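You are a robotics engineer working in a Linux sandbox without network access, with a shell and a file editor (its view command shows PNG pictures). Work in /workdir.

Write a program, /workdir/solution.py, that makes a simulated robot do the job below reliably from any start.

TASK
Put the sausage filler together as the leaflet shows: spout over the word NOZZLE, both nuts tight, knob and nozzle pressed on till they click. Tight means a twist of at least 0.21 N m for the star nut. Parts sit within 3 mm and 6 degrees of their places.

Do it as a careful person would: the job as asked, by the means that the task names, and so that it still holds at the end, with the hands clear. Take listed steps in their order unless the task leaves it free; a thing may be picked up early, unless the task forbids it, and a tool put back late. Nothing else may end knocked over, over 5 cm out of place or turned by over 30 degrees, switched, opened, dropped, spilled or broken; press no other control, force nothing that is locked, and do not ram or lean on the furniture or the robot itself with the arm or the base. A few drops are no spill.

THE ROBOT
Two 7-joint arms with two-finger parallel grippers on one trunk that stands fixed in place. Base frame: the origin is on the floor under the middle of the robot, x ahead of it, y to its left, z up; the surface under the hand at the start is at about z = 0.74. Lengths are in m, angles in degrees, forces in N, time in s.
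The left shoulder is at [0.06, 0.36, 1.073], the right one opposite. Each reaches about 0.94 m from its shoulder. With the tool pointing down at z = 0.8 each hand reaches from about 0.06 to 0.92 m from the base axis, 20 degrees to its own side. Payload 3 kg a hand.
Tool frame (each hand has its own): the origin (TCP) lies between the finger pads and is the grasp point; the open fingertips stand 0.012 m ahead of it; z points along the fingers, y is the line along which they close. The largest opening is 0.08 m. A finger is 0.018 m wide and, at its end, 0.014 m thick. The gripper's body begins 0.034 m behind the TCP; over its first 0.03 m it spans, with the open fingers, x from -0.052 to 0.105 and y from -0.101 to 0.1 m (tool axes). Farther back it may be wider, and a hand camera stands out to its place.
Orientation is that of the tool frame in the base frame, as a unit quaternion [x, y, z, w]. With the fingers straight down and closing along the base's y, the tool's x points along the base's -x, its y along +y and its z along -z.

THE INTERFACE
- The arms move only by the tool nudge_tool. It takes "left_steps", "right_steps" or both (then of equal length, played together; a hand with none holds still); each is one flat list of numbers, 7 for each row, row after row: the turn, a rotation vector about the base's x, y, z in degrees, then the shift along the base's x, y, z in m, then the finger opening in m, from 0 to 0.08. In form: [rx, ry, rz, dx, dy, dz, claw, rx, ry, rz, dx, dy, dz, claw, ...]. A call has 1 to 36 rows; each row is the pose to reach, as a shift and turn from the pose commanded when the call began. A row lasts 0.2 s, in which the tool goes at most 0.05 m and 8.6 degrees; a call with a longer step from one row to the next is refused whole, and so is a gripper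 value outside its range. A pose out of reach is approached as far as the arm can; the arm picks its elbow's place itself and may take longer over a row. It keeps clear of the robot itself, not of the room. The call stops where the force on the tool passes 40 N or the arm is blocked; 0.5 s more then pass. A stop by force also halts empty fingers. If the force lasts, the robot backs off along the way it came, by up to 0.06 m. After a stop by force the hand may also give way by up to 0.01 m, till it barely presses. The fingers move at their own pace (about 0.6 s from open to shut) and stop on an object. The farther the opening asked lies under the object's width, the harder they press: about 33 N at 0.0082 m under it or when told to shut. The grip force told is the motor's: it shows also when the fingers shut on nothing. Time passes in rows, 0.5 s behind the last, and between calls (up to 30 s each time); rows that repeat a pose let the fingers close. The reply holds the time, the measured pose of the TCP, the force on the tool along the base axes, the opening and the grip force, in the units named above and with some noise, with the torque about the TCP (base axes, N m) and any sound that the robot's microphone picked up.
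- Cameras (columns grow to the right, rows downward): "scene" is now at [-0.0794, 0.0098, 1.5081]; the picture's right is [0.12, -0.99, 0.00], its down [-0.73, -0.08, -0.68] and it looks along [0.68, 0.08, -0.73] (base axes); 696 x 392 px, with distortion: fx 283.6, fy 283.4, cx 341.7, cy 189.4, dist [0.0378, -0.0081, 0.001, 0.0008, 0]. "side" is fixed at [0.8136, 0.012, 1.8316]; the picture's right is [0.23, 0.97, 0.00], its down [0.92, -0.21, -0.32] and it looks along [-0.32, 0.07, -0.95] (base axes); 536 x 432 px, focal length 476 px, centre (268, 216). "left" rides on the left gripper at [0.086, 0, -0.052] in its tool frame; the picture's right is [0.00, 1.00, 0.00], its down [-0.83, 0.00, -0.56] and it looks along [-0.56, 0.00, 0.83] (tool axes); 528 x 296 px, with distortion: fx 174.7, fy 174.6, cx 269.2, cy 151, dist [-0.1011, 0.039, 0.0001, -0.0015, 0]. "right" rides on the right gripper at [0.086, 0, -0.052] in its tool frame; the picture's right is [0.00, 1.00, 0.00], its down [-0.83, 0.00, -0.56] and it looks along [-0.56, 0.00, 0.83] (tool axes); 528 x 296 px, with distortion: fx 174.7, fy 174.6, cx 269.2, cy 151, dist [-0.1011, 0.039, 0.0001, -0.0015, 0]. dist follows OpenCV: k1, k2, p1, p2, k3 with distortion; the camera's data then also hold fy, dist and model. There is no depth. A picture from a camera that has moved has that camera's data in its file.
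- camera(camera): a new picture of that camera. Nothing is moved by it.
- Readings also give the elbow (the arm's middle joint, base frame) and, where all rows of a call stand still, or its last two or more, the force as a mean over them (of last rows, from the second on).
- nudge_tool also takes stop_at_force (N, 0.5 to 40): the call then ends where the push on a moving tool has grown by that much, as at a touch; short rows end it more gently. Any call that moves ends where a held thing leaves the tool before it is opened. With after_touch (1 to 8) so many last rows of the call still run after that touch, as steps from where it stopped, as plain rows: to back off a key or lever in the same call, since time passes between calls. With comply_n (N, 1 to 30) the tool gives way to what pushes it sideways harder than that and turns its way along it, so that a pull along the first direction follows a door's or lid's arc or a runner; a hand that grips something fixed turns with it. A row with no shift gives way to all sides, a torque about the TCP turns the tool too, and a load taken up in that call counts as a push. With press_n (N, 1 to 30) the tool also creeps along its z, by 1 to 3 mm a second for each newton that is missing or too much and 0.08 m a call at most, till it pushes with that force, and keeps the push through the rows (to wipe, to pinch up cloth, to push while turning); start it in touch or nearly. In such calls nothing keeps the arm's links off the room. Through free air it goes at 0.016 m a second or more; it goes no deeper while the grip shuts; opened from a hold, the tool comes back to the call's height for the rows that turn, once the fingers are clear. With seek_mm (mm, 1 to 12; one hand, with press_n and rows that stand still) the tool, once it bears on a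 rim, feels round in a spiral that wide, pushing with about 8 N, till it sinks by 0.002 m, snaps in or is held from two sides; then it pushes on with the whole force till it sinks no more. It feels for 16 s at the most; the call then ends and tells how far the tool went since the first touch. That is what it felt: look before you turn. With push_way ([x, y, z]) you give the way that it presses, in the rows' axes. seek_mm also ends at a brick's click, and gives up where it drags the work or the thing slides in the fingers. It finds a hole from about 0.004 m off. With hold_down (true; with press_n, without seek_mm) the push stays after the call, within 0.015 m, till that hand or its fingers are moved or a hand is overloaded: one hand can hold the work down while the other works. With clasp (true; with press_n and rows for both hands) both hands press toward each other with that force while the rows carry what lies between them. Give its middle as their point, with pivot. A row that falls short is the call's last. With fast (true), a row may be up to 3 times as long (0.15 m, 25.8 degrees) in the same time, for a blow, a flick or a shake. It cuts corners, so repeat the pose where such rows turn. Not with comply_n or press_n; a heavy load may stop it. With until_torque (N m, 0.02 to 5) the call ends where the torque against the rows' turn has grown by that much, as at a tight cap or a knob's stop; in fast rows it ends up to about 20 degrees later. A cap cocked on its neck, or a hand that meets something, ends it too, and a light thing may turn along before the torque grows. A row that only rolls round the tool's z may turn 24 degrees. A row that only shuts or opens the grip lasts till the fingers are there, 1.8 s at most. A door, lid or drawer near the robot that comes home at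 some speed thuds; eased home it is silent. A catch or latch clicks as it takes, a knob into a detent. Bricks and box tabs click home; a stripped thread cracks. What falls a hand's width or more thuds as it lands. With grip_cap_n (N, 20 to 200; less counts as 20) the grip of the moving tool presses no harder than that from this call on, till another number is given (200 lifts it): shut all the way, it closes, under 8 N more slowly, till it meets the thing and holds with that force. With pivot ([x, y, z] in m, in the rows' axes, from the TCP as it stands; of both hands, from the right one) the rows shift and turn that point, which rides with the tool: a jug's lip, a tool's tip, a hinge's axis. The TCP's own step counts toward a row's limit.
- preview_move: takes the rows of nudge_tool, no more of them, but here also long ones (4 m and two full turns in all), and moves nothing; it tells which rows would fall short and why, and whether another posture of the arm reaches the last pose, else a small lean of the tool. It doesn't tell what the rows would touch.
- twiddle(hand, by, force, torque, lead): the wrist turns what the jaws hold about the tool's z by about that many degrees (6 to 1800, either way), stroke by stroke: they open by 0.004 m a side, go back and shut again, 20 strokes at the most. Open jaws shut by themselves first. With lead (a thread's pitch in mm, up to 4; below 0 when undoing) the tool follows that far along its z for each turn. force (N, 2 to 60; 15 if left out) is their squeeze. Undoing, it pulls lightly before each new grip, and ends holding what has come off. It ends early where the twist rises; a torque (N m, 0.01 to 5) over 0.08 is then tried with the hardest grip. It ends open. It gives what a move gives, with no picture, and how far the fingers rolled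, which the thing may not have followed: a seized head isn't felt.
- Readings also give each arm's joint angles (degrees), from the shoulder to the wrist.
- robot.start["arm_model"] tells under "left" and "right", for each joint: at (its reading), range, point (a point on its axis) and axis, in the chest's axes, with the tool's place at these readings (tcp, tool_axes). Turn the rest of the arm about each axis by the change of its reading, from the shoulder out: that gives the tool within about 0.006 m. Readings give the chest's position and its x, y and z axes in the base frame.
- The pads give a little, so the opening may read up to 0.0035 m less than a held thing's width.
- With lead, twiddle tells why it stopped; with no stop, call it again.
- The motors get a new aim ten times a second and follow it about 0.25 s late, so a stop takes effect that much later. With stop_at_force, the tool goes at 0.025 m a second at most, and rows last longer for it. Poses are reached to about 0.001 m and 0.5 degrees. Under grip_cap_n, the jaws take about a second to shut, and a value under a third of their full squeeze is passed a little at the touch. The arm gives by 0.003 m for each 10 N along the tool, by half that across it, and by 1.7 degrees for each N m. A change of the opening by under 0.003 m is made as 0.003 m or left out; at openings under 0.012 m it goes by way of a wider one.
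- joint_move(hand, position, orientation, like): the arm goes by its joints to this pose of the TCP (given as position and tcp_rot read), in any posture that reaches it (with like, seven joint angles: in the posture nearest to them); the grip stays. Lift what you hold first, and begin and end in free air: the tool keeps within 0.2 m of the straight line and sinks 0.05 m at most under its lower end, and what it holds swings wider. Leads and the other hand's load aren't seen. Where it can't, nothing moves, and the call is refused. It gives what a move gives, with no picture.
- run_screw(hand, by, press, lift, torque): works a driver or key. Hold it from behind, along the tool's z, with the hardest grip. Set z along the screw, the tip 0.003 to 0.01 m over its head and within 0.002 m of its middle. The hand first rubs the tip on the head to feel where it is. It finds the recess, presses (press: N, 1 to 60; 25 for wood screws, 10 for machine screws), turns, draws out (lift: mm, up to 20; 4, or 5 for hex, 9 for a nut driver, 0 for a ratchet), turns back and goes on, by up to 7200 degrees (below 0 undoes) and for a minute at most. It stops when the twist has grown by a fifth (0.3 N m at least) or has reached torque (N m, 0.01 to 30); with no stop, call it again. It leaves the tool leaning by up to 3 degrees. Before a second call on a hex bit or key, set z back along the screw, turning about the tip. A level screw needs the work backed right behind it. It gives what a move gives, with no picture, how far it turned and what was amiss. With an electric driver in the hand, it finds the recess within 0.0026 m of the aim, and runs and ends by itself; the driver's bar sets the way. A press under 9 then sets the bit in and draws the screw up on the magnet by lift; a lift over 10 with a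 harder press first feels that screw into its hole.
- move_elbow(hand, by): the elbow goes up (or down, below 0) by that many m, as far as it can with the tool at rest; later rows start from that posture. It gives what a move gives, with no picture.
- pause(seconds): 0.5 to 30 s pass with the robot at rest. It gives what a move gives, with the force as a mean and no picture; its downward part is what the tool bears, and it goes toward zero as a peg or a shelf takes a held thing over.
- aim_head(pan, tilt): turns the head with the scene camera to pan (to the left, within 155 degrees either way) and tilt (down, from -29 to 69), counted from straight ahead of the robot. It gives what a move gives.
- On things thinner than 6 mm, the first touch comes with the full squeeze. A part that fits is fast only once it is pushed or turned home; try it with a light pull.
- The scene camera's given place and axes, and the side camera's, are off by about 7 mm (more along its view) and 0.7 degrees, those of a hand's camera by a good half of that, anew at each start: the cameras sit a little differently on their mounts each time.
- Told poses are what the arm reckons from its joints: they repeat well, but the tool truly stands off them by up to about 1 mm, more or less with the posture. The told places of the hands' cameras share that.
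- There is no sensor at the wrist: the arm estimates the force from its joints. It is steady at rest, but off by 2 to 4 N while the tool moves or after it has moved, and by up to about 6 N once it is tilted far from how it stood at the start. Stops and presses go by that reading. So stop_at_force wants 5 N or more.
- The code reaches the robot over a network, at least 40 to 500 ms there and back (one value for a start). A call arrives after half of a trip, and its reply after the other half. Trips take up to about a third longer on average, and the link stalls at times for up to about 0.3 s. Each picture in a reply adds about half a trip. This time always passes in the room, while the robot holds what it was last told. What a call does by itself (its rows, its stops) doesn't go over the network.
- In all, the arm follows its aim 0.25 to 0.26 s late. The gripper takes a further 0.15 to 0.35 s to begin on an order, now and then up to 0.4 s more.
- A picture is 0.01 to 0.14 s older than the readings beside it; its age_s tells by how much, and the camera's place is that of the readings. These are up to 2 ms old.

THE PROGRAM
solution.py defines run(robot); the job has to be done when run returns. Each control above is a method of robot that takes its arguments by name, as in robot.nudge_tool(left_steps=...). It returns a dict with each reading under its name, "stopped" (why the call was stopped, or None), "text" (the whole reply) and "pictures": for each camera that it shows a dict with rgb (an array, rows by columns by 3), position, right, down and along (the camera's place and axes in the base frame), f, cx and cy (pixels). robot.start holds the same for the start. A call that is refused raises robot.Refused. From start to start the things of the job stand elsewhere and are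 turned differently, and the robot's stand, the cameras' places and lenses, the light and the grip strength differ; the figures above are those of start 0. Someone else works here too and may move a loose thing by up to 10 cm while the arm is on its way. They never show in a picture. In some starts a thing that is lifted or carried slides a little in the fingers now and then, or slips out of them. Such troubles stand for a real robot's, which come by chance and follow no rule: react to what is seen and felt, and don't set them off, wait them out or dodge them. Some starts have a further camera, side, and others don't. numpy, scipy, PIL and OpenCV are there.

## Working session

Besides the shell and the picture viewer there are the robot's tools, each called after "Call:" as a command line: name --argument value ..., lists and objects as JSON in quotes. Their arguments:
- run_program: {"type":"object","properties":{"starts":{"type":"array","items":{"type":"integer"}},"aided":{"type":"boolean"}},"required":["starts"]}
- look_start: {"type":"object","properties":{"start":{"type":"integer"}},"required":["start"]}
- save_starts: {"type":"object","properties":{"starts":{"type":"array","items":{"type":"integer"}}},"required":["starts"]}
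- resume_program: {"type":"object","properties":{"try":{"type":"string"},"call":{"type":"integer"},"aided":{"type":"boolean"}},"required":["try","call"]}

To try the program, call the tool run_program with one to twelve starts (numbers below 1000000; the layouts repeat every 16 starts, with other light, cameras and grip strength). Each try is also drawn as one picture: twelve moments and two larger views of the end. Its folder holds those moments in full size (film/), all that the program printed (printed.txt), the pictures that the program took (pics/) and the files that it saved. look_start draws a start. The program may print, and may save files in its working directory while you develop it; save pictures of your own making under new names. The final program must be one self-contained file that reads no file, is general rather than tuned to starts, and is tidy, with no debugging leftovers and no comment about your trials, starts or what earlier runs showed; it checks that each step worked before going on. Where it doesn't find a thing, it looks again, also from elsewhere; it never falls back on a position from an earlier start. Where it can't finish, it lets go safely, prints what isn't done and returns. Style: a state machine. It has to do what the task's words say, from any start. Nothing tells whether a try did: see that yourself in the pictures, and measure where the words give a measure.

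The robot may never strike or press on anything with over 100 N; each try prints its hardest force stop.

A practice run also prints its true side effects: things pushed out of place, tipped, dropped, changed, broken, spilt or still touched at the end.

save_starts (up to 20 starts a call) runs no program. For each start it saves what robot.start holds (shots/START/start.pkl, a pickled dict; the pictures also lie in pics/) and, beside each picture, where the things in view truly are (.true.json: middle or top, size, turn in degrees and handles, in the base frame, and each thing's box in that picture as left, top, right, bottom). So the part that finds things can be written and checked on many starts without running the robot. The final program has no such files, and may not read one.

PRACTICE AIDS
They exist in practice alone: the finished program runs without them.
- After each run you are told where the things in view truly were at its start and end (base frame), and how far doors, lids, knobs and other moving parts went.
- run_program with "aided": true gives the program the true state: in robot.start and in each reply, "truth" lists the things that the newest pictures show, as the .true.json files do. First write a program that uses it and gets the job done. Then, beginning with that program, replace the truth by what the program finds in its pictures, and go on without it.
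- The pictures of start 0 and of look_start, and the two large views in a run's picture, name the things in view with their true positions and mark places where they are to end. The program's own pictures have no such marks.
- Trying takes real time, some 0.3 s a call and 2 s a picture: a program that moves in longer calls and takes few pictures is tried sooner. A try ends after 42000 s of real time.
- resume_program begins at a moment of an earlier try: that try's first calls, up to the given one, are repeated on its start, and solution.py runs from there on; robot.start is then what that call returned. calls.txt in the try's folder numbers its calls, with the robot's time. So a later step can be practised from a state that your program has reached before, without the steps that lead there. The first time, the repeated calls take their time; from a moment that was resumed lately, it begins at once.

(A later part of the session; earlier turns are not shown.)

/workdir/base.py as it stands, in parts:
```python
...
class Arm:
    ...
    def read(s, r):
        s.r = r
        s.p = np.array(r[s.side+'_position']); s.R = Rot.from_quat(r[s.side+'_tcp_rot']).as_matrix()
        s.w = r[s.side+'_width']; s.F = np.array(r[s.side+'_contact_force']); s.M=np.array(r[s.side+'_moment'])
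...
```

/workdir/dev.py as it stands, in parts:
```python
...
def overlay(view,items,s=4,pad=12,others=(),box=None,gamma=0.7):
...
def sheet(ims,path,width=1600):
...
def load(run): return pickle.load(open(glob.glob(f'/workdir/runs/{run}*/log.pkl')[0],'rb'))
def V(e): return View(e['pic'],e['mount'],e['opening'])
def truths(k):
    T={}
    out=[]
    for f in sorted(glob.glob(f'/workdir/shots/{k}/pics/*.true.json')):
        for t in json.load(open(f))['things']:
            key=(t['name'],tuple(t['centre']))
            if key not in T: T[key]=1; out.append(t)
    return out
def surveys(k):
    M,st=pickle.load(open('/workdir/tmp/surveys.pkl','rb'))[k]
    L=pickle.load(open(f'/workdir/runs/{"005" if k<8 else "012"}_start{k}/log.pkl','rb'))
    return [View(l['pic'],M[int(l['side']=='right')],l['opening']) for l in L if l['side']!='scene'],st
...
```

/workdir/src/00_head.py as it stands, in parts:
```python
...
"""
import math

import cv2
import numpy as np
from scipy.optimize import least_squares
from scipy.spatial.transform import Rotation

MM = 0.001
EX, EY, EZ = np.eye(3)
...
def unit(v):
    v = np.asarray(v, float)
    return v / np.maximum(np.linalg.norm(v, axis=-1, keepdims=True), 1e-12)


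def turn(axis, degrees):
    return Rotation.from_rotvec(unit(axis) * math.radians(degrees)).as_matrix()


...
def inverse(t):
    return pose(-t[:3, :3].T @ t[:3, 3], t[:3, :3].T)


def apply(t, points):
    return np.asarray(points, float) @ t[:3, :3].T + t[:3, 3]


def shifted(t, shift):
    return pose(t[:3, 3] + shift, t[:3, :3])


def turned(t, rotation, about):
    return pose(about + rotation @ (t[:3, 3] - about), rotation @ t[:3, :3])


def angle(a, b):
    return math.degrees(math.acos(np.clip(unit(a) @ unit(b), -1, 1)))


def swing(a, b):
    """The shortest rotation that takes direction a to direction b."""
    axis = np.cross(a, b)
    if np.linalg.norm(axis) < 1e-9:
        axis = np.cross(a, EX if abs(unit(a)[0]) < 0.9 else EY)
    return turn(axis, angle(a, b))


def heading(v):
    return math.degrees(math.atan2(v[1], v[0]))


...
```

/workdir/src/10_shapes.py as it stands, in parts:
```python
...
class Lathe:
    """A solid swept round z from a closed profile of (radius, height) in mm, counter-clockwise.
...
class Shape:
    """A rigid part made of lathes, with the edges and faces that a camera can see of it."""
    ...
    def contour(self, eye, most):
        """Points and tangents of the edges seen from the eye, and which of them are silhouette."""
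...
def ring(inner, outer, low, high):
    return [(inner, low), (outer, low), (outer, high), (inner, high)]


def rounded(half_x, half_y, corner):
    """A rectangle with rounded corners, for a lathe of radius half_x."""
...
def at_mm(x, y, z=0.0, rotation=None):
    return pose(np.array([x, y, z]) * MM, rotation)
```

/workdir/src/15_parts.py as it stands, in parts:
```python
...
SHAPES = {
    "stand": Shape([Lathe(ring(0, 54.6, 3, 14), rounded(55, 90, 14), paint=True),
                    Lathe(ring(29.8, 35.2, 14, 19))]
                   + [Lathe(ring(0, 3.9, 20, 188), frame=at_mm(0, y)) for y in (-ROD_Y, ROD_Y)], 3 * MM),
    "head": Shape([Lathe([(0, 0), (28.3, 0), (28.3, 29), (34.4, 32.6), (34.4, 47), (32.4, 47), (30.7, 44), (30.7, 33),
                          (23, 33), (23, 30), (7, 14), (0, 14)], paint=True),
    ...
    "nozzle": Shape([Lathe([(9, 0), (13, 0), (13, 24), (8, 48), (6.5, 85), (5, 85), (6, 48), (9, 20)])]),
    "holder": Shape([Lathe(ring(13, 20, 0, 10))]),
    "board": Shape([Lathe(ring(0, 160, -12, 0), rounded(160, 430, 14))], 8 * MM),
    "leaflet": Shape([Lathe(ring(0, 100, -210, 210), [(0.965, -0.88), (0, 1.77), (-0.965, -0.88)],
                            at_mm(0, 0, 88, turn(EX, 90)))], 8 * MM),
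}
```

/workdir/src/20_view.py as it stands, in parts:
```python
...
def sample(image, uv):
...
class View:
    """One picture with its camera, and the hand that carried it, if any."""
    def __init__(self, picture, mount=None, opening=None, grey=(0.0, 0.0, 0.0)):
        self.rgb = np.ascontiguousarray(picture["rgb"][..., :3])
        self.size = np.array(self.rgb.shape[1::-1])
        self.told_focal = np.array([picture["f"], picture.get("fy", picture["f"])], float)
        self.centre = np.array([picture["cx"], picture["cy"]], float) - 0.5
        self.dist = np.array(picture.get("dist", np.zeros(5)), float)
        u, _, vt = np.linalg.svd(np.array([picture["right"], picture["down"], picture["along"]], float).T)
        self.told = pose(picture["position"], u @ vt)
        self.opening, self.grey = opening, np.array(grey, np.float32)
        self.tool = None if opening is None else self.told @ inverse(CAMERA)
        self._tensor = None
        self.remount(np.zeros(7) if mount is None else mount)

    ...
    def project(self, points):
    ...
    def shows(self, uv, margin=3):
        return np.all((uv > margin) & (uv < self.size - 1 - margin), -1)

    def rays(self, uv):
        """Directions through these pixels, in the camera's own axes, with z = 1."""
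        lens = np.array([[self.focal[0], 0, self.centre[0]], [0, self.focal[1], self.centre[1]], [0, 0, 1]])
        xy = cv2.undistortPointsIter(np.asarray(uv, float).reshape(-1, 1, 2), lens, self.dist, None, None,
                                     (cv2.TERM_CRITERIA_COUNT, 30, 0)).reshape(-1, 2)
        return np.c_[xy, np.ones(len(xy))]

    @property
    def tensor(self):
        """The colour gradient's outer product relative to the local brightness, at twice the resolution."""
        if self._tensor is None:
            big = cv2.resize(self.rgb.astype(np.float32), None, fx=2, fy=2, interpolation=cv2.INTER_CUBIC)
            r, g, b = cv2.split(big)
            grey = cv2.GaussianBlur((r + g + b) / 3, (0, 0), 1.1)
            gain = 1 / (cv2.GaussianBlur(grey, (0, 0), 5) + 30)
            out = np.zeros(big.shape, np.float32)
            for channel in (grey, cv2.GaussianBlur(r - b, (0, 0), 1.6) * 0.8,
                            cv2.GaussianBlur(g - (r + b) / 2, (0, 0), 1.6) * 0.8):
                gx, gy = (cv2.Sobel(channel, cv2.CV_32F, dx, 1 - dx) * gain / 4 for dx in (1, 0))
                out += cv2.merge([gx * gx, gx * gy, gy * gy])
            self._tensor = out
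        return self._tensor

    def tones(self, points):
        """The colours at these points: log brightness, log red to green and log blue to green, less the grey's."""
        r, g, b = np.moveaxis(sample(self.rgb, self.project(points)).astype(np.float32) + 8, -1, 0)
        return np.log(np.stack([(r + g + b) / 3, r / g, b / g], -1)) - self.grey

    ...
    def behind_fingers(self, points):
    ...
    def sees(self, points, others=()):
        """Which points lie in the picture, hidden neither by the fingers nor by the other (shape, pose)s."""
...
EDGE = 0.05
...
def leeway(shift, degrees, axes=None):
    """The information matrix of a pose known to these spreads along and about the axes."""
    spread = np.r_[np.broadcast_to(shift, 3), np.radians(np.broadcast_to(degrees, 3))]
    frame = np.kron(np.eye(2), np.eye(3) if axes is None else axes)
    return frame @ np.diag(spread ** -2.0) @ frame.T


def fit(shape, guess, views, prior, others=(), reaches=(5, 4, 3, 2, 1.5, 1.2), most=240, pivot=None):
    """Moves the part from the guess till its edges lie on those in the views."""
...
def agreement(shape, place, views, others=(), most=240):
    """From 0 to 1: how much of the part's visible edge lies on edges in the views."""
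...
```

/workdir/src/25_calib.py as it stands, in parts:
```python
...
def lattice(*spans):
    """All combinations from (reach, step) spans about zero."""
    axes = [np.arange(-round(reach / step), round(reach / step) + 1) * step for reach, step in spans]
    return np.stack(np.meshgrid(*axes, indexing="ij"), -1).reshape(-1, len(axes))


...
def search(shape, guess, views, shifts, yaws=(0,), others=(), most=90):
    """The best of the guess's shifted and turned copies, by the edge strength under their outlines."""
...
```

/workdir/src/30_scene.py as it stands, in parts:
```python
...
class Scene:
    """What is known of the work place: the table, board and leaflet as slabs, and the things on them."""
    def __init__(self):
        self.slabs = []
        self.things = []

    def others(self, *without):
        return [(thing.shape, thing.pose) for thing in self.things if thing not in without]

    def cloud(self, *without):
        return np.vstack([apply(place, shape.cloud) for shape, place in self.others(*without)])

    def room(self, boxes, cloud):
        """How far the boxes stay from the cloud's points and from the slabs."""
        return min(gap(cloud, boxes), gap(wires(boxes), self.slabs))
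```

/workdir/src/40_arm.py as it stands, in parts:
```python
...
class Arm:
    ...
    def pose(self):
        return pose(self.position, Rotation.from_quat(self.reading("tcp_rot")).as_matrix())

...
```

View /workdir/tmp/a.png

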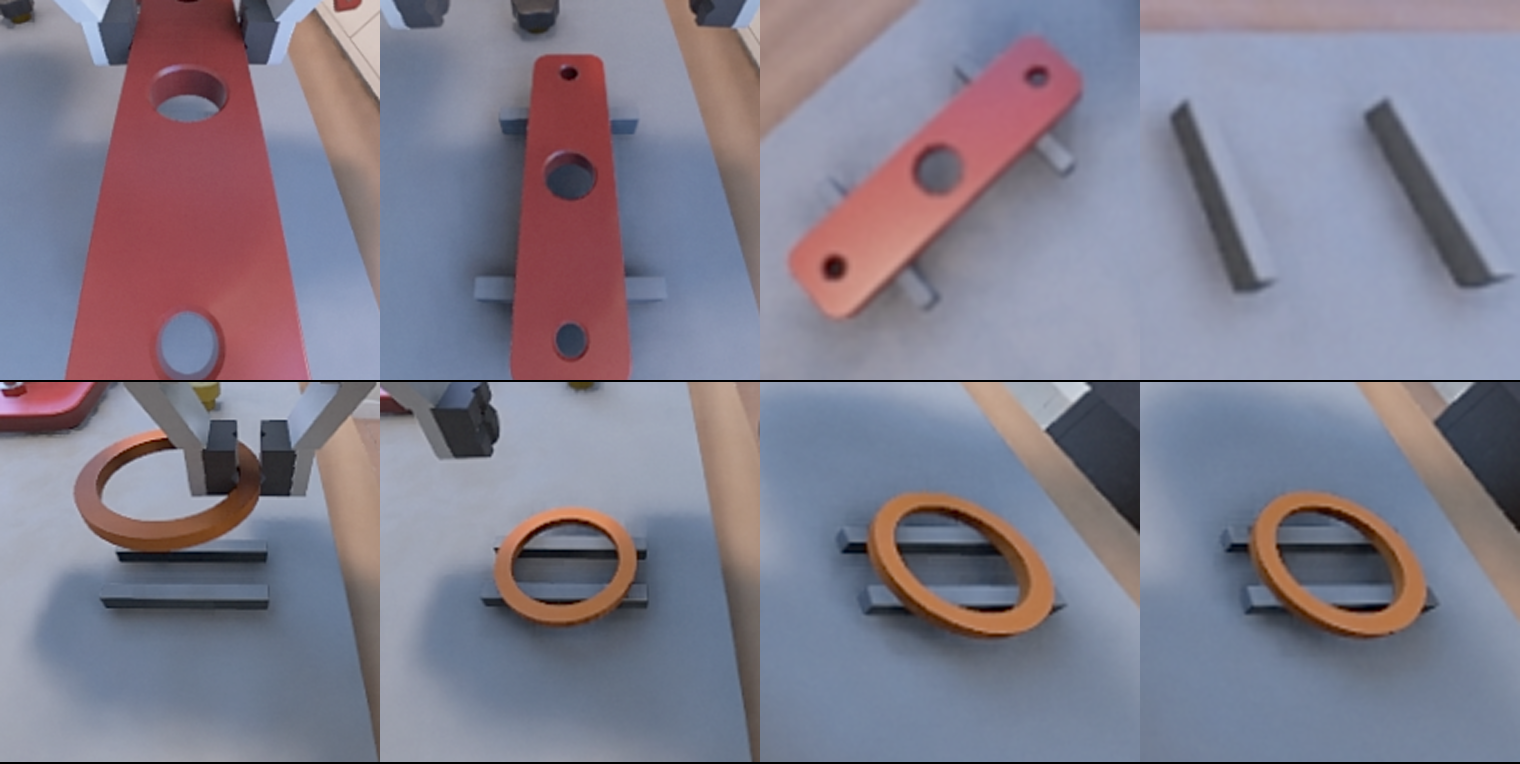

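```bash
cd /workdir && python3 - <<'EOF'
s=open('src/15_parts.py').read()
s=s.replace('''    "holder": Shape([Lathe(ring(13, 20, 0, 10))]),
''','''    "holder": Shape([Lathe(ring(13, 20, 0, 10))]),
    "ring rests": Shape([Lathe(ring(0, 35, 0, 8), rounded(35, 3, 0.5), at_mm(0, y)) for y in (-12, 12)], 2 * MM),
    "bar rests": Shape([Lathe(ring(0, 32, 0, 14), rounded(32, 3, 0.5), at_mm(0, y)) for y in (-42, 42)], 2 * MM),
''')
open('src/15_parts.py','w').write(s)
EOF
cat > t14.py <<'EOF'
exec(open('/workdir/dev.py').read())
L=load('008_start0'); ims=[]
for name,p,idx in (('ring rests',pose([0.445,0.25,0.7516]),(19,13,47)),('bar rests',pose([0.62,-0.25,0.7516]),(61,53,49))):
    vs=[V(L[i]) for i in idx]; p=fit(SHAPES[name],p,vs,leeway([.002,.002,.0003],[.1,.1,1])); print(p[:3,3],agreement(SHAPES[name],p,vs))
    ims+=[overlay(v,[(SHAPES[name],p)],s=250) for v in vs]
sheet(ims,'tmp/a.png',1540)
TP=pickle.load(open('tmp/trueposes.pkl','rb'))
def median_of(stack):
    stack=np.sort(stack,0); n=np.sum(~np.isnan(stack),0); 
    return np.nan_to_num((np.take_along_axis(stack,((n-1)//2)[None],0)+np.take_along_axis(stack,(n//2)[None],0))[0]/2),n[...,0]
TONES={'head':((0,.05,-.06),(.5,.08,.1),34),'ring':((-.08,.57,-.57),(.3,.12,.15),30),'barrel':((-.61,.04,-.05),(.3,.1,.12),30),'plunger':((.3,.06,-.11),(.17,.07,.09),26),'bar':((-.28,.74,0),(.3,.17,.1),18),
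'bush':((-.23,.25,-.82),(.45,.12,.3),13),'nut':((-.6,.08,-.04),(.25,.1,.12),15),'knob':((0,.28,-.39),(.25,.07,.11),20),'nozzle':((.45,.05,-.09),(.2,.07,.08),11),'holder':((-.15,.02,0),(.3,.06,.06),20)}
def disc(r): 
    k=cv2.getStructuringElement(cv2.MORPH_ELLIPSE,(2*r+1,2*r+1)).astype(np.float32); return k/k.sum()
for k in range(16):
    t0=time.time(); vs,st=surveys(k); S=st[:3,3]; T=truths(k); b=[t for t in T if 'chopping' in t['name']][0]; B=pose([*b['centre'][:2],st[2,3]])
    pts=apply(B,lattice((0.14,0.02),(0.4,0.02),(0,1)))
    for g in (vs[:6],vs[6:]):
        grey=np.median(np.vstack([v.tones(pts[v.sees(pts)]) for v in g]),0)
        for v in g: v.grey=grey.astype(np.float32)
    c=0.003; x,y=np.meshgrid(np.arange(-0.3,0.24,c),np.arange(-0.62,0.62,c),indexing='ij'); P=np.dstack([x+S[0],y+S[1],0*x+S[2]+0.01]); F=P.reshape(-1,3)
    stack=[]
    for v in vs:
        t=v.tones(F); t[~(v.sees(F)&(np.linalg.norm(F-v.eye,axis=1)<0.5))]=np.nan; stack.append(t.reshape(P.shape))
    tones,n=median_of(np.array(stack))
    bg=(cv2.medianBlur(np.clip(tones*100+128,0,255).astype(np.uint8),41).astype(np.float32)-128)/100
    sal=np.linalg.norm((tones-bg)/[0.25,0.1,0.12],axis=2); sal=sal**2/(1+sal**2)*(n>0)
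    loc=apply(inverse(st),F).reshape(P.shape); sal[(np.abs(loc[...,0])<0.058)&(np.abs(loc[...,1])<0.093)]=0
    o=f'{k} '
    for kind,(m,sd,r) in TONES.items():
        like=1/(1+np.sum(((tones-m)/sd)**2,2)/3)**2; R=round(r/3); sc=cv2.filter2D((like*sal).astype(np.float32),-1,disc(R))
        sc=sc-0.7*cv2.filter2D((like*sal).astype(np.float32),-1,disc(2*R+4))
        pk=np.argwhere((sc>=cv2.dilate(sc,np.ones((15,15))))&(sc>0.01)); pk=pk[np.argsort(-sc[tuple(pk.T)])]
        for kk,p,a in TP[k]+[('holder',st@at_mm(-140,-200),0)]:
            if kk!=kind: continue
            d=np.linalg.norm(P[tuple(pk.T)][:,:2]-apply(p,SHAPES[kind].middle*(kind!='head'))[:2],axis=1); i=np.flatnonzero(d<(0.06 if kind in('bar','barrel','nozzle') else 0.025))
            o+=f"{kind[:4]} {i[0]}/{d[i[0]]*1e3:.0f} " if len(i) else f"{kind[:4]} XX "
    print(o,f'{time.time()-t0:.1f}')
EOF
python3 t14.py
```

```text
[0.4453 0.2497 0.7507] 0.33937225663088955
[ 0.6171 -0.2486  0.7514] 0.2976669413353115
0 head XX ring 0/1 barr 0/53 plun 0/3 bar 0/34 bush 0/1 nut 1/6 nut 0/4 knob 2/5 nozz 0/26 hold 8/22  0.9
1 head XX ring 0/1 barr 0/14 plun 0/1 bar 0/50 bush 0/2 nut 1/7 nut 0/3 knob 0/5 nozz 1/27 hold 9/21  0.9
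2 head XX ring 0/1 barr 0/51 plun 0/1 bar 0/51 bush 0/3 nut 1/6 nut 2/3 knob 0/5 nozz 0/21 hold XX  0.9
3 head XX ring 0/2 barr 0/17 plun 9/2 bar 0/47 bush 0/3 nut 0/2 nut 1/4 knob 0/2 nozz 1/28 hold 8/20  0.9
4 head XX ring 0/1 barr 0/24 plun 0/2 bar 0/50 bush 0/1 nut 0/6 nut 3/2 knob 0/2 nozz 1/27 hold 8/18  0.8
5 head XX ring 0/1 barr 0/18 plun 0/2 bar 0/35 bush 0/2 nut 0/2 nut 8/4 knob 0/4 nozz 2/32 hold 11/22  0.9
6 head XX ring 0/1 barr 3/34 plun 0/1 bar 0/50 bush 0/4 nut 0/11 nut 12/17 knob 0/2 nozz 0/31 hold 8/17  0.9
7 head XX ring 0/2 barr 0/17 plun 0/1 bar 0/48 bush 0/2 nut 1/5 nut 0/4 knob 6/3 nozz 1/17 hold 5/21  0.9
8 head XX ring 0/0 barr 0/15 plun 0/2 bar 0/50 bush 0/0 nut 0/4 nut 1/5 knob 2/11 nozz 1/31 hold 8/22  0.9
9 head XX ring 0/1 barr 0/52 plun 0/3 bar 0/48 bush 0/2 nut 0/3 nut 1/5 knob 0/2 nozz 0/30 hold 6/23  0.9
10 head XX ring 0/1 barr 0/52 plun 0/1 bar 0/50 bush 0/1 nut 0/1 nut 8/4 knob 0/2 nozz 1/28 hold 9/24  0.9
11 head XX ring 0/0 barr 3/9 plun 0/3 bar 0/32 bush 0/2 nut 1/3 nut 0/5 knob 0/4 nozz 1/29 hold 4/22  0.9
12 head 10/20 ring 0/1 barr 0/17 plun 0/4 bar 0/50 bush 0/2 nut 5/10 nut 0/2 knob 0/1 nozz 2/35 hold 12/22  0.9
13 head 6/25 ring 0/1 barr 0/49 plun 0/3 bar 0/31 bush 0/1 nut 0/7 nut 1/7 knob 0/4 nozz 1/21 hold 6/22  0.9
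14 head XX ring 0/0 barr 4/36 plun 0/2 bar 0/47 bush 0/1 nut 1/1 nut 0/3 knob 0/2 nozz 1/25 hold 6/22  0.9
15 head XX ring 0/0 barr 2/48 plun 0/3 bar 0/50 bush 0/2 nut 0/2 nut 2/3 knob 0/2 nozz 1/27 hold XX  0.9
```

View /workdir/tmp/a.png

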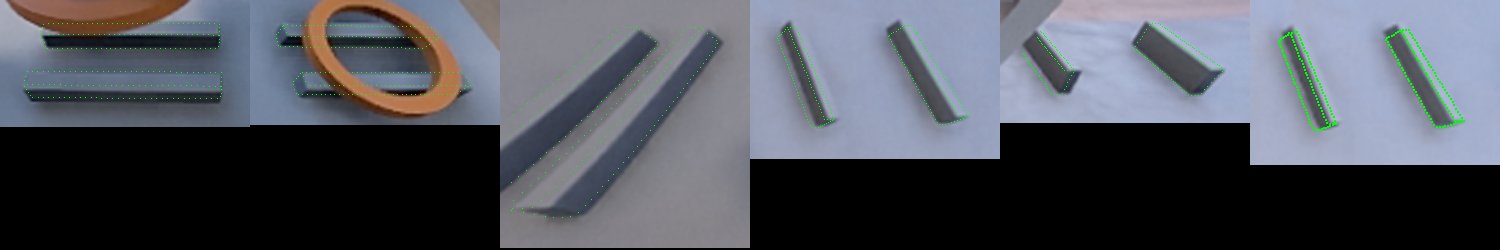

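```bash
cd /workdir && python3 - <<'EOF'
s=open('src/15_parts.py').read()
s=s.rstrip('\n')+'''

# How each loose part looks: its tone (see View.tones), the tone's spread, and the tilts at which it can rest.
Looks = namedtuple("Looks", "tone spread rests")
LOOKS = {
    "bar": Looks((-0.28, 0.74, 0.0), (0.35, 0.2, 0.12), (0,)),
    "ring": Looks((-0.08, 0.57, -0.57), (0.3, 0.14, 0.17), (0,)),
    "head": Looks((0.0, 0.05, -0.06), (0.4, 0.08, 0.1), (0, 85, 180)),
    "barrel": Looks((-0.6, 0.06, -0.07), (0.4, 0.14, 0.17), (0, 90)),
    "plunger": Looks((0.3, 0.06, -0.11), (0.25, 0.08, 0.11), (0, 98)),
    "nozzle": Looks((0.45, 0.05, -0.09), (0.22, 0.08, 0.09), (95, 105, 0)),
    "knob": Looks((0.0, 0.28, -0.39), (0.25, 0.08, 0.13), (0, 60, 120, 180)),
    "bush": Looks((-0.23, 0.25, -0.82), (0.5, 0.13, 0.33), (0, 70, 90, 180)),
    "nut": Looks((-0.6, 0.08, -0.04), (0.3, 0.11, 0.14), (0, 60, 90, 180)),
    "holder": Looks((-0.15, 0.02, 0.0), (0.35, 0.07, 0.07), (0,)),
}
PERIOD = {"head": 360.0, "bar": 180.0, "nut": 72.0}


'''
open('src/15_parts.py','w').write(s)
s=open('src/00_head.py').read()
s=s.replace("import math\n","import math\nfrom collections import namedtuple\n").replace("from scipy.optimize import least_squares\n","")
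open('src/00_head.py','w').write(s)
s=open('src/20_view.py').read()
s=s.replace('''        self._tensor = None
        self.remount''','''        self._tensor = self._clear = None
        self.remount''')
s=s.replace('''    def tones(self, points):''','''    @property
    def clear(self):
        """The picture's pixels that the fingers leave free."""
        if self._clear is None:
            uv = np.dstack(np.meshgrid(*(np.arange(1.5, n, 4) for n in self.size)))
            hidden = self.behind_fingers(apply(self.pose, self.rays(uv))).reshape(uv.shape[:2])
            free = cv2.erode(np.float32(~hidden), np.ones((3, 3)))
            self._clear = cv2.resize(free, tuple(int(n) for n in self.size))
        return self._clear

    def tones(self, points):''')
open('src/20_view.py','w').write(s)
EOF
cat > src/35_find.py <<'EOF'
# ---------------------------------------------------------------- finding things

def likeness(kind, tones):
    looks = LOOKS[kind]
    return 1 / (1 + np.sum(((tones - looks.tone) / looks.spread) ** 2, -1) / 3) ** 2


def colour_match(kind, place, views, others):
    """From 0 to 1: how well the part's visible faces have its colour; None where none is visible."""
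    shape, matches = SHAPES[kind], []
    points, normals = apply(place, shape.painted[:, :3]), shape.painted[:, 3:] @ place[:3, :3].T
    for view in views:
        facing = points[np.sum(normals * unit(view.eye - points), 1) > 0.3]
        facing = facing[::len(facing) // 80 + 1]
        facing = facing[view.sees(facing, [*others, (shape, place)])]
        if len(facing) > 5:
            matches.append(likeness(kind, view.tones(facing)).mean())
    return float(np.mean(matches)) if matches else None


def merit(kind, place, views, others):
    """How well the part at this place explains the views, by its edges and its colour."""
    return agreement(SHAPES[kind], place, views, others) * math.sqrt(colour_match(kind, place, views, others) or 0.0)


def nearest(views, point, count):
    showing = [view for view in views if view.sees(point[None])[0] and view.shows(view.project(point[None]), 12)[0]]
    return sorted(showing, key=lambda view: np.linalg.norm(view.eye - point))[:count]


def resting(kind, tilt, yaw, where=(0.0, 0.0, 0.0)):
    """The part at this tilt toward this heading, with its middle over the point and its lowest spot level with it."""
    shape = SHAPES[kind]
    rotation = turn(EZ, yaw) @ turn(EY, tilt) @ turn(EZ, 180 if tilt else 0)
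    foot = np.r_[(rotation @ shape.middle)[:2], (shape.points @ rotation[2]).min()]
    return pose(np.asarray(where) - foot, rotation)


class Mosaic:
    """Views laid together on level planes: what lies at a plane's height shows sharp in it."""
    CELL, LAYER = 2.5 * MM, 6 * MM

    def __init__(self, views, low, high):
        self.views, self.low, self.planes = views, np.array(low[:2]), {}
        self.grid = np.dstack(np.meshgrid(*(np.arange(low[k], high[k], self.CELL) for k in (0, 1)), indexing="ij"))

    def plane(self, height):
        """The median tones at this height, and the mean edges as (cos, sin) of twice their normal's heading."""
        key = round(height / self.LAYER)
        if key not in self.planes:
            stack = np.full((len(self.views), *self.grid.shape[:2], 3), np.nan, np.float32)
            edges, count = np.zeros(self.grid.shape, np.float32), np.zeros(self.grid.shape[:2], np.float32)
            for layer, view in zip(stack, self.views):
                window = tuple(slice(*np.maximum((view.eye[k] + np.array([-0.42, 0.42]) - self.low[k]) / self.CELL, 0)
                                     .astype(int)) for k in (0, 1))
                if self.grid[window].size == 0:
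                    continue
                points = np.insert(self.grid[window], 2, key * self.LAYER, 2)
                seen = (sample(view.clear, view.project(points)) > 0.99) & (unit(view.eye - points)[..., 2] > 0.6)
                seen = cv2.erode(np.uint8(seen), np.ones((3, 3))) > 0
                tones = view.tones(points)
                gx, gy = (cv2.Sobel(tones, cv2.CV_32F, dx, 1 - dx) * np.float32([1, 2, 2]) / 8 for dx in (0, 1))
                field = np.dstack([np.sum(gx * gx - gy * gy, 2), np.sum(2 * gx * gy, 2)])
                strength = np.linalg.norm(field, axis=2, keepdims=True) ** 0.5 + 1e-6
                edges[window] += field / strength / (strength + EDGE) * seen[..., None]
                count[window] += seen
                layer[window][seen] = tones[seen]
            stack.sort(0)
            middle = [np.take_along_axis(stack, (k // 2)[None, ..., None].astype(int), 0)[0] for k in (count - 1, count)]
            edges = cv2.GaussianBlur(edges / (count[..., None] + 0.5), (0, 0), 0.8)
            self.planes[key] = np.nan_to_num(np.mean(middle, 0), nan=9.0), edges
        return self.planes[key]

    def cells(self, points):
        """The points as OpenCV's (column, row)."""
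        return np.round((points[:, :2] - self.low) / self.CELL).astype(np.int32)[:, ::-1]

    def covered(self, others):
        taken = np.zeros(self.grid.shape[:2], np.uint8)
        for shape, place in others:
            cv2.fillConvexPoly(taken, cv2.convexHull(self.cells(apply(place, shape.cloud))), 1)
        return taken > 0

    def response(self, kind, place):
        """For each cell, how well the part's outline and colour from above match with its origin moved there."""
        shape = SHAPES[kind]
        points, tangents, _ = shape.contour(apply(inverse(place), apply(place, shape.middle) + EZ), 160)
        points, tangents = apply(place, points), tangents @ place[:3, :3].T
        height = np.percentile(points[:, 2], 60)
        keep = (np.abs(points[:, 2] - height) < 12 * MM) & (np.abs(tangents[:, 2]) < 0.8)
        half = int(np.abs(apply(place, shape.cloud)[:, :2]).max() / self.CELL) + 2
        outline, face = np.zeros((2 * half + 1, 2 * half + 1, 2), np.float32), np.zeros((2 * half + 1,) * 2, np.float32)
        twice = 2 * np.arctan2(tangents[keep, 1], tangents[keep, 0])
        np.add.at(outline, tuple(np.round(points[keep, :2] / self.CELL).astype(int).T + half),
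                  -np.c_[np.cos(twice), np.sin(twice)] / keep.sum())
        skin = np.round(apply(place, shape.painted[:, :3])[:, 1::-1] / self.CELL).astype(np.int32) + half
        cv2.fillConvexPoly(face, cv2.convexHull(skin), 1)
        tones, edges = self.plane(height)
        along = sum(cv2.filter2D(edges[..., k], -1, outline[..., k], borderType=cv2.BORDER_CONSTANT) for k in (0, 1))
        return along * np.sqrt(np.maximum(cv2.filter2D(np.float32(likeness(kind, tones)), -1, face / face.sum()), 0))


def candidates(kind, mosaic, scene, others, tilt, count):
    """The likeliest places of a part that rests at this tilt."""
    on_board = scene.within_board(np.insert(mosaic.grid, 2, 0, 2))
    floors = [(scene.board_top, on_board > -12 * MM), (scene.table_top, on_board < 8 * MM)]
    if f"{kind} rests" in SHAPES:
        floors.append((scene.board_top + SHAPES[f"{kind} rests"].high[2], on_board > 0))
    period = PERIOD.get(kind, 1.0) if tilt in (0, 180) else 360.0
    step = float(np.clip(0.45 / SHAPES[kind].radius, 7.5, 30)) * (3 if kind == "head" else 1)
    free = ~mosaic.covered(others)
    best, which, places = np.zeros(free.shape, np.float32), np.zeros(free.shape, int), []
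    for height, possible in floors:
        for yaw in np.linspace(0, period, math.ceil(period / step), endpoint=False):
            places.append(resting(kind, tilt, yaw, (0, 0, height)))
            score = mosaic.response(kind, places[-1]) * (possible & free)
            which[score > best] = len(places) - 1
            best = np.maximum(best, score)
    peaks = np.argwhere((best >= cv2.dilate(best, np.ones((9, 9)))) & (best > 0.03))
    peaks = sorted(map(tuple, peaks), key=lambda cell: -best[cell])[:count]
    return [shifted(places[which[cell]], np.r_[mosaic.grid[cell], 0]) for cell in peaks]


def settle(kind, guess, views, others):
    """The part's place near the guess and its merit. It is taken as upright unless a tilt fits clearly better."""
    shape = SHAPES[kind]
    views = nearest(views, apply(guess, shape.middle), 5)
    if kind == "head" and angle(guess[:3, 2], EZ) < 20:
        guess = max((guess @ pose(rotation=turn(EZ, yaw)) for yaw in range(-24, 25, 8)),
                    key=lambda place: agreement(shape, place, views, others))
    loose = fit(shape, guess, views, leeway(4 * MM, 12), others, most=120)
    score = merit(kind, loose, views, others)
    if angle(loose[:3, 2], EZ) < 12:
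        upright = turned(loose, swing(loose[:3, 2], EZ), apply(loose, shape.middle))
        upright = fit(shape, upright, views, leeway(3 * MM, [0.05, 0.05, 8]), others, (2, 1.5, 1.2), 120)
        upright_score = merit(kind, upright, views, others)
        if upright_score > 0.93 * score:
            return upright, upright_score
    return loose, score


def find(kind, mosaic, scene, others):
    """The best place of one such part in the mosaic and its merit."""
    best = (None, 0.0)
    for tilt in LOOKS[kind].rests:
        for guess in candidates(kind, mosaic, scene, others, tilt, 3):
            place, score = settle(kind, guess, mosaic.views, others)
            best = max(best, (place, score), key=lambda found: found[1])
    return best


EOF
python3 - <<'EOF'
s=open('/workdir/src/30_scene.py').read()
s=s.replace('''        self.slabs = []
        self.things = []
''','''        self.slabs = []
        self.things = []
        self.board = None

    @property
    def board_top(self):
        return self.board[2, 3]

    @property
    def table_top(self):
        return self.board_top + SHAPES["board"].low[2]

    def within_board(self, points):
        """How far the points lie within the board's edge, seen from above."""
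        return np.min(SHAPES["board"].high[:2] - np.abs(apply(inverse(self.board), points)[..., :2]), -1)
''')
open('/workdir/src/30_scene.py','w').write(s)
EOF
cat > t15.py <<'EOF'
exec(open('/workdir/dev.py').read())
TP=pickle.load(open('tmp/trueposes.pkl','rb'))
for k in map(int,sys.argv[1:]):
    t0=time.time(); vs,st=surveys(k); S=st[:3,3]; T=truths(k); b=[t for t in T if 'chopping' in t['name']][0]; B=pose([*b['centre'][:2],st[2,3]])
    pts=apply(B,lattice((0.14,0.02),(0.4,0.02),(0,1)))
    for g in (vs[:6],vs[6:]):
        grey=np.median(np.vstack([v.tones(pts[v.sees(pts)]) for v in g]),0)
        for v in g: v.grey=grey.astype(np.float32)
    near=[vs[i] for i in (3,4,5,9,10,11)]
    Lf=search(SHAPES['leaflet'],B@at_mm(330,0,-12),near[::2]+near[-1:],lattice((0.08,0.004),(0.12,0.006),(0,1)),range(-16,17,2),most=60)
    sc=Scene(); sc.board=B; others=[(SHAPES['stand'],st),(SHAPES['leaflet'],Lf)]
    M=Mosaic(vs,B[:3,3]-[0.24,0.6,0],B[:3,3]+[0.34,0.6,0]); o=f'{k} '
    for kind in list(LOOKS)[:-1]+['nut','holder']:
        p,m=find(kind,M,sc,others); _,m2=find(kind,M,sc,others+[(SHAPES[kind],p)]+[(SHAPES[kk],q) for kk,q,_ in TP[k] if kk==kind]) if 0 else (0,0); others.append((SHAPES[kind],p)); sh=SHAPES[kind]
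        d,a=min((np.linalg.norm(apply(p,sh.middle)-apply(q,sh.middle)),angle(p[:3,2],q[:3,2])) for kk,q,_ in TP[k]+[('holder',st@at_mm(-140,-200),0)] if kk==kind)
        o+=f"{kind[:4]} {m:.2f}"+(f"!{d*1e3:.0f}mm/{a:.0f} " if d>0.002 or a>5 else " ")+(f"y{heading(p[:3,0]):.0f} " if kind=='head' else "")
    print(o,f'{time.time()-t0:.0f}s',flush=True)
EOF
export OMP_NUM_THREADS=1 OPENBLAS_NUM_THREADS=1; python3 t15.py 0 2 5 6 7 8 10 11 > tmp/o1 2>&1 & python3 t15.py 1 3 4 9 12 13 14 15 > tmp/o2 2>&1; wait; cat tmp/o1 tmp/o2
```

```text
0 bar 0.33 ring 0.56 head 0.35!21mm/1 y154 barr 0.35 plun 0.44 nozz 0.54 knob 0.33 bush 0.46 nut 0.54!2mm/0 nut 0.52 hold 0.25!10mm/0  30s
2 bar 0.31 ring 0.59 head 0.30!21mm/1 y163 barr 0.33 plun 0.51 nozz 0.50 knob 0.41 bush 0.23!5mm/90 nut 0.52!2mm/0 nut 0.50 hold 0.27!11mm/0  28s
5 bar 0.35 ring 0.57 head 0.33!21mm/1 y163 barr 0.39 plun 0.50 nozz 0.57 knob 0.45 bush 0.42 nut 0.53 nut 0.25!91mm/61 hold 0.13!425mm/0  24s
6 bar 0.31 ring 0.57 head 0.23!21mm/2 y-161 barr 0.26!0mm/180 plun 0.48 nozz 0.57 knob 0.41 bush 0.53 nut 0.44!2mm/0 nut 0.26!240mm/0 hold 0.13!613mm/0  25s
7 bar 0.31 ring 0.47 head 0.26!20mm/2 y-156 barr 0.28 plun 0.40 nozz 0.46 knob 0.23!1mm/6 bush 0.36 nut 0.43!2mm/0 nut 0.43 hold 0.27!11mm/0  25s
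8 bar 0.30 ring 0.52 head 0.25!22mm/2 y173 barr 0.26 plun 0.44 nozz 0.50 knob 0.33 bush 0.38 nut 0.50 nut 0.39 hold 0.24!10mm/0  25s
10 bar 0.31 ring 0.59 head 0.31!21mm/1 y155 barr 0.34 plun 0.49 nozz 0.52 knob 0.46 bush 0.42 nut 0.53 nut 0.21!235mm/19 hold 0.14!424mm/0  23s
11 bar 0.32 ring 0.57 head 0.33!21mm/1 y164 barr 0.36 plun 0.49 nozz 0.42 knob 0.31 bush 0.41 nut 0.51 nut 0.43 hold 0.28!10mm/7  23s
1 bar 0.31 ring 0.58 head 0.32!21mm/2 y156 barr 0.34 plun 0.49 nozz 0.46 knob 0.42 bush 0.38 nut 0.48!2mm/0 nut 0.48 hold 0.26!10mm/0  29s
3 bar 0.34 ring 0.56 head 0.32!21mm/1 y163 barr 0.35 plun 0.34 nozz 0.54 knob 0.48 bush 0.52 nut 0.56 nut 0.53!2mm/1 hold 0.30!10mm/0  28s
4 bar 0.32 ring 0.55 head 0.33!21mm/1 y176 barr 0.37 plun 0.41 nozz 0.41 knob 0.40 bush 0.37 nut 0.47!2mm/0 nut 0.44 hold 0.29!10mm/0  25s
9 bar 0.31 ring 0.61 head 0.31!20mm/2 y153 barr 0.30 plun 0.44 nozz 0.57 knob 0.44 bush 0.48 nut 0.49 nut 0.41 hold 0.29!11mm/0  24s
12 bar 0.30 ring 0.59 head 0.31!21mm/1 y-161 barr 0.36 plun 0.43 nozz 0.46 knob 0.44 bush 0.48 nut 0.48 nut 0.41 hold 0.26!10mm/0  25s
13 bar 0.30 ring 0.58 head 0.33!21mm/1 y-161 barr 0.38 plun 0.40 nozz 0.49 knob 0.45 bush 0.44 nut 0.47!2mm/0 nut 0.46!3mm/0 hold 0.24!10mm/0  24s
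14 bar 0.34 ring 0.56 head 0.28!20mm/1 y163 barr 0.30 plun 0.53 nozz 0.53 knob 0.47 bush 0.39 nut 0.52!2mm/0 nut 0.52 hold 0.35!10mm/0  23s
15 bar 0.31 ring 0.58 head 0.31!21mm/1 y177 barr 0.37 plun 0.41 nozz 0.36 knob 0.47 bush 0.44 nut 0.53!2mm/1 nut 0.44!2mm/11 hold 0.33!10mm/0  24s
```

```bash
cd /workdir && cat >> dev.py <<'EOF'
def setting(k):
    vs,st=surveys(k); T=truths(k); b=[t for t in T if 'chopping' in t['name']][0]; B=pose([*b['centre'][:2],st[2,3]])
    pts=apply(B,lattice((0.14,0.02),(0.4,0.02),(0,1)))
    for g in (vs[:6],vs[6:]):
        grey=np.median(np.vstack([v.tones(pts[v.sees(pts)]) for v in g]),0)
        for v in g: v.grey=grey.astype(np.float32)
    sc=Scene(); sc.board=B
    return vs,st,B,sc,pickle.load(open('/workdir/tmp/trueposes.pkl','rb'))[k]
EOF
cat > t16.py <<'EOF'
exec(open('/workdir/dev.py').read())
ims=[]
for k,kind in ((5,'nut'),(6,'nut'),(10,'nut'),(2,'bush'),(7,'knob')):
    vs,st,B,sc,TP=setting(k); q=[p for kk,p,a in TP if kk==kind and angle(p[:3,2],EZ)>30][0]; sh=SHAPES[kind]; c=apply(q,sh.middle)
    others=[(SHAPES['stand'],st)]+[(SHAPES[kk],p) for kk,p,a in TP if p is not q]
    M=Mosaic(vs,B[:3,3]-[0.24,0.6,0],B[:3,3]+[0.34,0.6,0]); nv=nearest(vs,c,5)
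    print(k,kind,'true',angle(q[:3,2],EZ),agreement(sh,q,nv,others),colour_match(kind,q,nv,others), (apply(q,sh.points)[:,2].min()-B[2,3])*1e3)
    for tilt in LOOKS[kind].rests:
        o=f'  {tilt}: '
        for g in candidates(kind,M,sc,others,tilt,5):
            p,m=settle(kind,g,vs,others); o+=f"[{np.linalg.norm(apply(g,sh.middle)-c)*1e3:.0f}mm {angle(g[:3,2],q[:3,2]):.0f} -> {angle(p[:3,2],q[:3,2]):.0f} {m:.2f}] "
        print(o)
    ims+=[overlay(v,[(sh,q)],s=150,pad=6) for v in nv]
    t,e=M.plane(c[2]); i,j=M.cells(c[None])[0][::-1]; e=np.linalg.norm(e,axis=2)[max(i-20,0):i+20,j-20:j+20]; ims.append(cv2.cvtColor(cv2.resize(np.uint8(np.clip(e*500,0,255)),(150,150)),cv2.COLOR_GRAY2BGR))
vs,st,B,sc,TP=setting(0); q=TP[0][1]; nv=nearest(vs,q[:3,3],5); print([round(agreement(SHAPES['head'],q@pose(rotation=turn(EZ,y)),nv),3) for y in range(0,360,15)])
ims+=[overlay(v,[(SHAPES['head'],q)],s=170,pad=6) for v in nv]
sheet(ims,'tmp/a.png',950)
EOF
python3 t16.py
```

```text
5 nut true 60.83532718509742 0.3941101487474351 0.321937835870865 -13.981926890036078
  0: [93mm 61 -> 61 0.25] [5mm 61 -> 65 0.17] [693mm 61 -> 61 0.02] [519mm 61 -> 61 0.08] [708mm 61 -> 61 0.10] 
  60: [231mm 5 -> 8 0.10] [235mm 10 -> 14 0.07] [666mm 111 -> 114 0.13] [397mm 81 -> 77 0.08] [96mm 39 -> 45 0.23] 
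  90: [227mm 151 -> 145 0.13] [398mm 91 -> 92 0.09] [527mm 134 -> 137 0.09] [258mm 151 -> 163 0.07] [326mm 151 -> 160 0.07] 
  180: [92mm 119 -> 125 0.16] [11mm 119 -> 116 0.16] [712mm 119 -> 114 0.08] [696mm 119 -> 113 0.02] [226mm 119 -> 126 0.13] 
6 nut true 89.39083589745 0.47673669110735273 0.24059749545654024 -13.378298046646808
  0: [266mm 89 -> 89 0.26] [4mm 89 -> 98 0.22] [15mm 89 -> 89 0.11] [689mm 89 -> 84 0.05] [795mm 89 -> 89 0.08] 
  60: [169mm 96 -> 100 0.08] [186mm 81 -> 84 0.09] [547mm 149 -> 148 0.07] [449mm 81 -> 79 0.08] [268mm 110 -> 106 0.16] 
  90: [171mm 92 -> 91 0.12] [552mm 6 -> 6 0.10] [439mm 92 -> 94 0.10] [492mm 92 -> 94 0.09] [257mm 75 -> 72 0.18] 
  180: [267mm 91 -> 95 0.17] [7mm 91 -> 77 0.15] [214mm 91 -> 110 0.16] [136mm 91 -> 88 0.13] [232mm 91 -> 93 0.19] 
10 nut true 61.48961372875593 0.5510816473490338 0.3598089539841657 -13.604688713380387
  0: [300mm 61 -> 59 0.21] [9mm 61 -> 61 0.15] [595mm 61 -> 61 0.06] [174mm 61 -> 61 0.11] [791mm 61 -> 65 0.00] 
  60: [135mm 120 -> 116 0.07] [128mm 121 -> 115 0.09] [263mm 69 -> 60 0.12] [802mm 55 -> 56 0.00] [460mm 76 -> 81 0.08] 
  90: [130mm 29 -> 22 0.13] [138mm 29 -> 23 0.13] [421mm 29 -> 37 0.09] [464mm 83 -> 86 0.10] [365mm 29 -> 44 0.09] 
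  180: [297mm 119 -> 111 0.16] [6mm 119 -> 113 0.13] [155mm 119 -> 107 0.14] [261mm 119 -> 132 0.10] [170mm 119 -> 118 0.09] 
2 bush true 89.90314923500492 0.5105701963276467 0.30753677405196467 -12.497598743557049
  0: [5mm 90 -> 90 0.23] [428mm 90 -> 90 0.05] [258mm 90 -> 90 0.08] [223mm 90 -> 83 0.07] [463mm 90 -> 101 0.13] 
  70: [14mm 100 -> 97 0.18] [191mm 44 -> 51 0.08] [457mm 20 -> 31 0.13] [414mm 160 -> 148 0.10] [460mm 20 -> 8 0.11] 
  90: [2mm 100 -> 89 0.18] [187mm 20 -> 21 0.06] [665mm 0 -> 17 0.13] [644mm 0 -> 17 0.13] [623mm 0 -> 17 0.12] 
  180: [8mm 90 -> 101 0.23] [421mm 90 -> 82 0.07] [288mm 90 -> 90 0.08] [488mm 90 -> 94 0.10] [229mm 90 -> 114 0.08] 
7 knob true 59.873741633783254 0.38172864089448666 0.38227253164411545 -11.57139758107295
  0: [4mm 60 -> 60 0.15] [697mm 60 -> 60 0.11] [62mm 60 -> 44 0.14] [525mm 60 -> 51 0.11] [473mm 60 -> 60 0.09] 
  60: [59mm 23 -> 37 0.12] [4mm 10 -> 6 0.23] [696mm 109 -> 106 0.10] [46mm 1 -> 14 0.09] [324mm 1 -> 29 0.10] 
  120: [7mm 60 -> 61 0.11] [84mm 60 -> 59 0.06] [324mm 60 -> 48 0.08] [301mm 60 -> 48 0.07] [359mm 60 -> 57 0.07] 
  180: [15mm 120 -> 118 0.11] [59mm 120 -> 126 0.10] [5mm 120 -> 115 0.12] [697mm 120 -> 119 0.09] [612mm 120 -> 116 0.04] 
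[np.float64(0.502), np.float64(0.462), np.float64(0.448), np.float64(0.456), np.float64(0.467), np.float64(0.48), np.float64(0.481), np.float64(0.486), np.float64(0.489), np.float64(0.492), np.float64(0.495), np.float64(0.493), np.float64(0.491), np.float64(0.486), np.float64(0.478), np.float64(0.483), np.float64(0.468), np.float64(0.458), np.float64(0.452), np.float64(0.451), np.float64(0.456), np.float64(0.445), np.float64(0.446), np.float64(0.446)]
```

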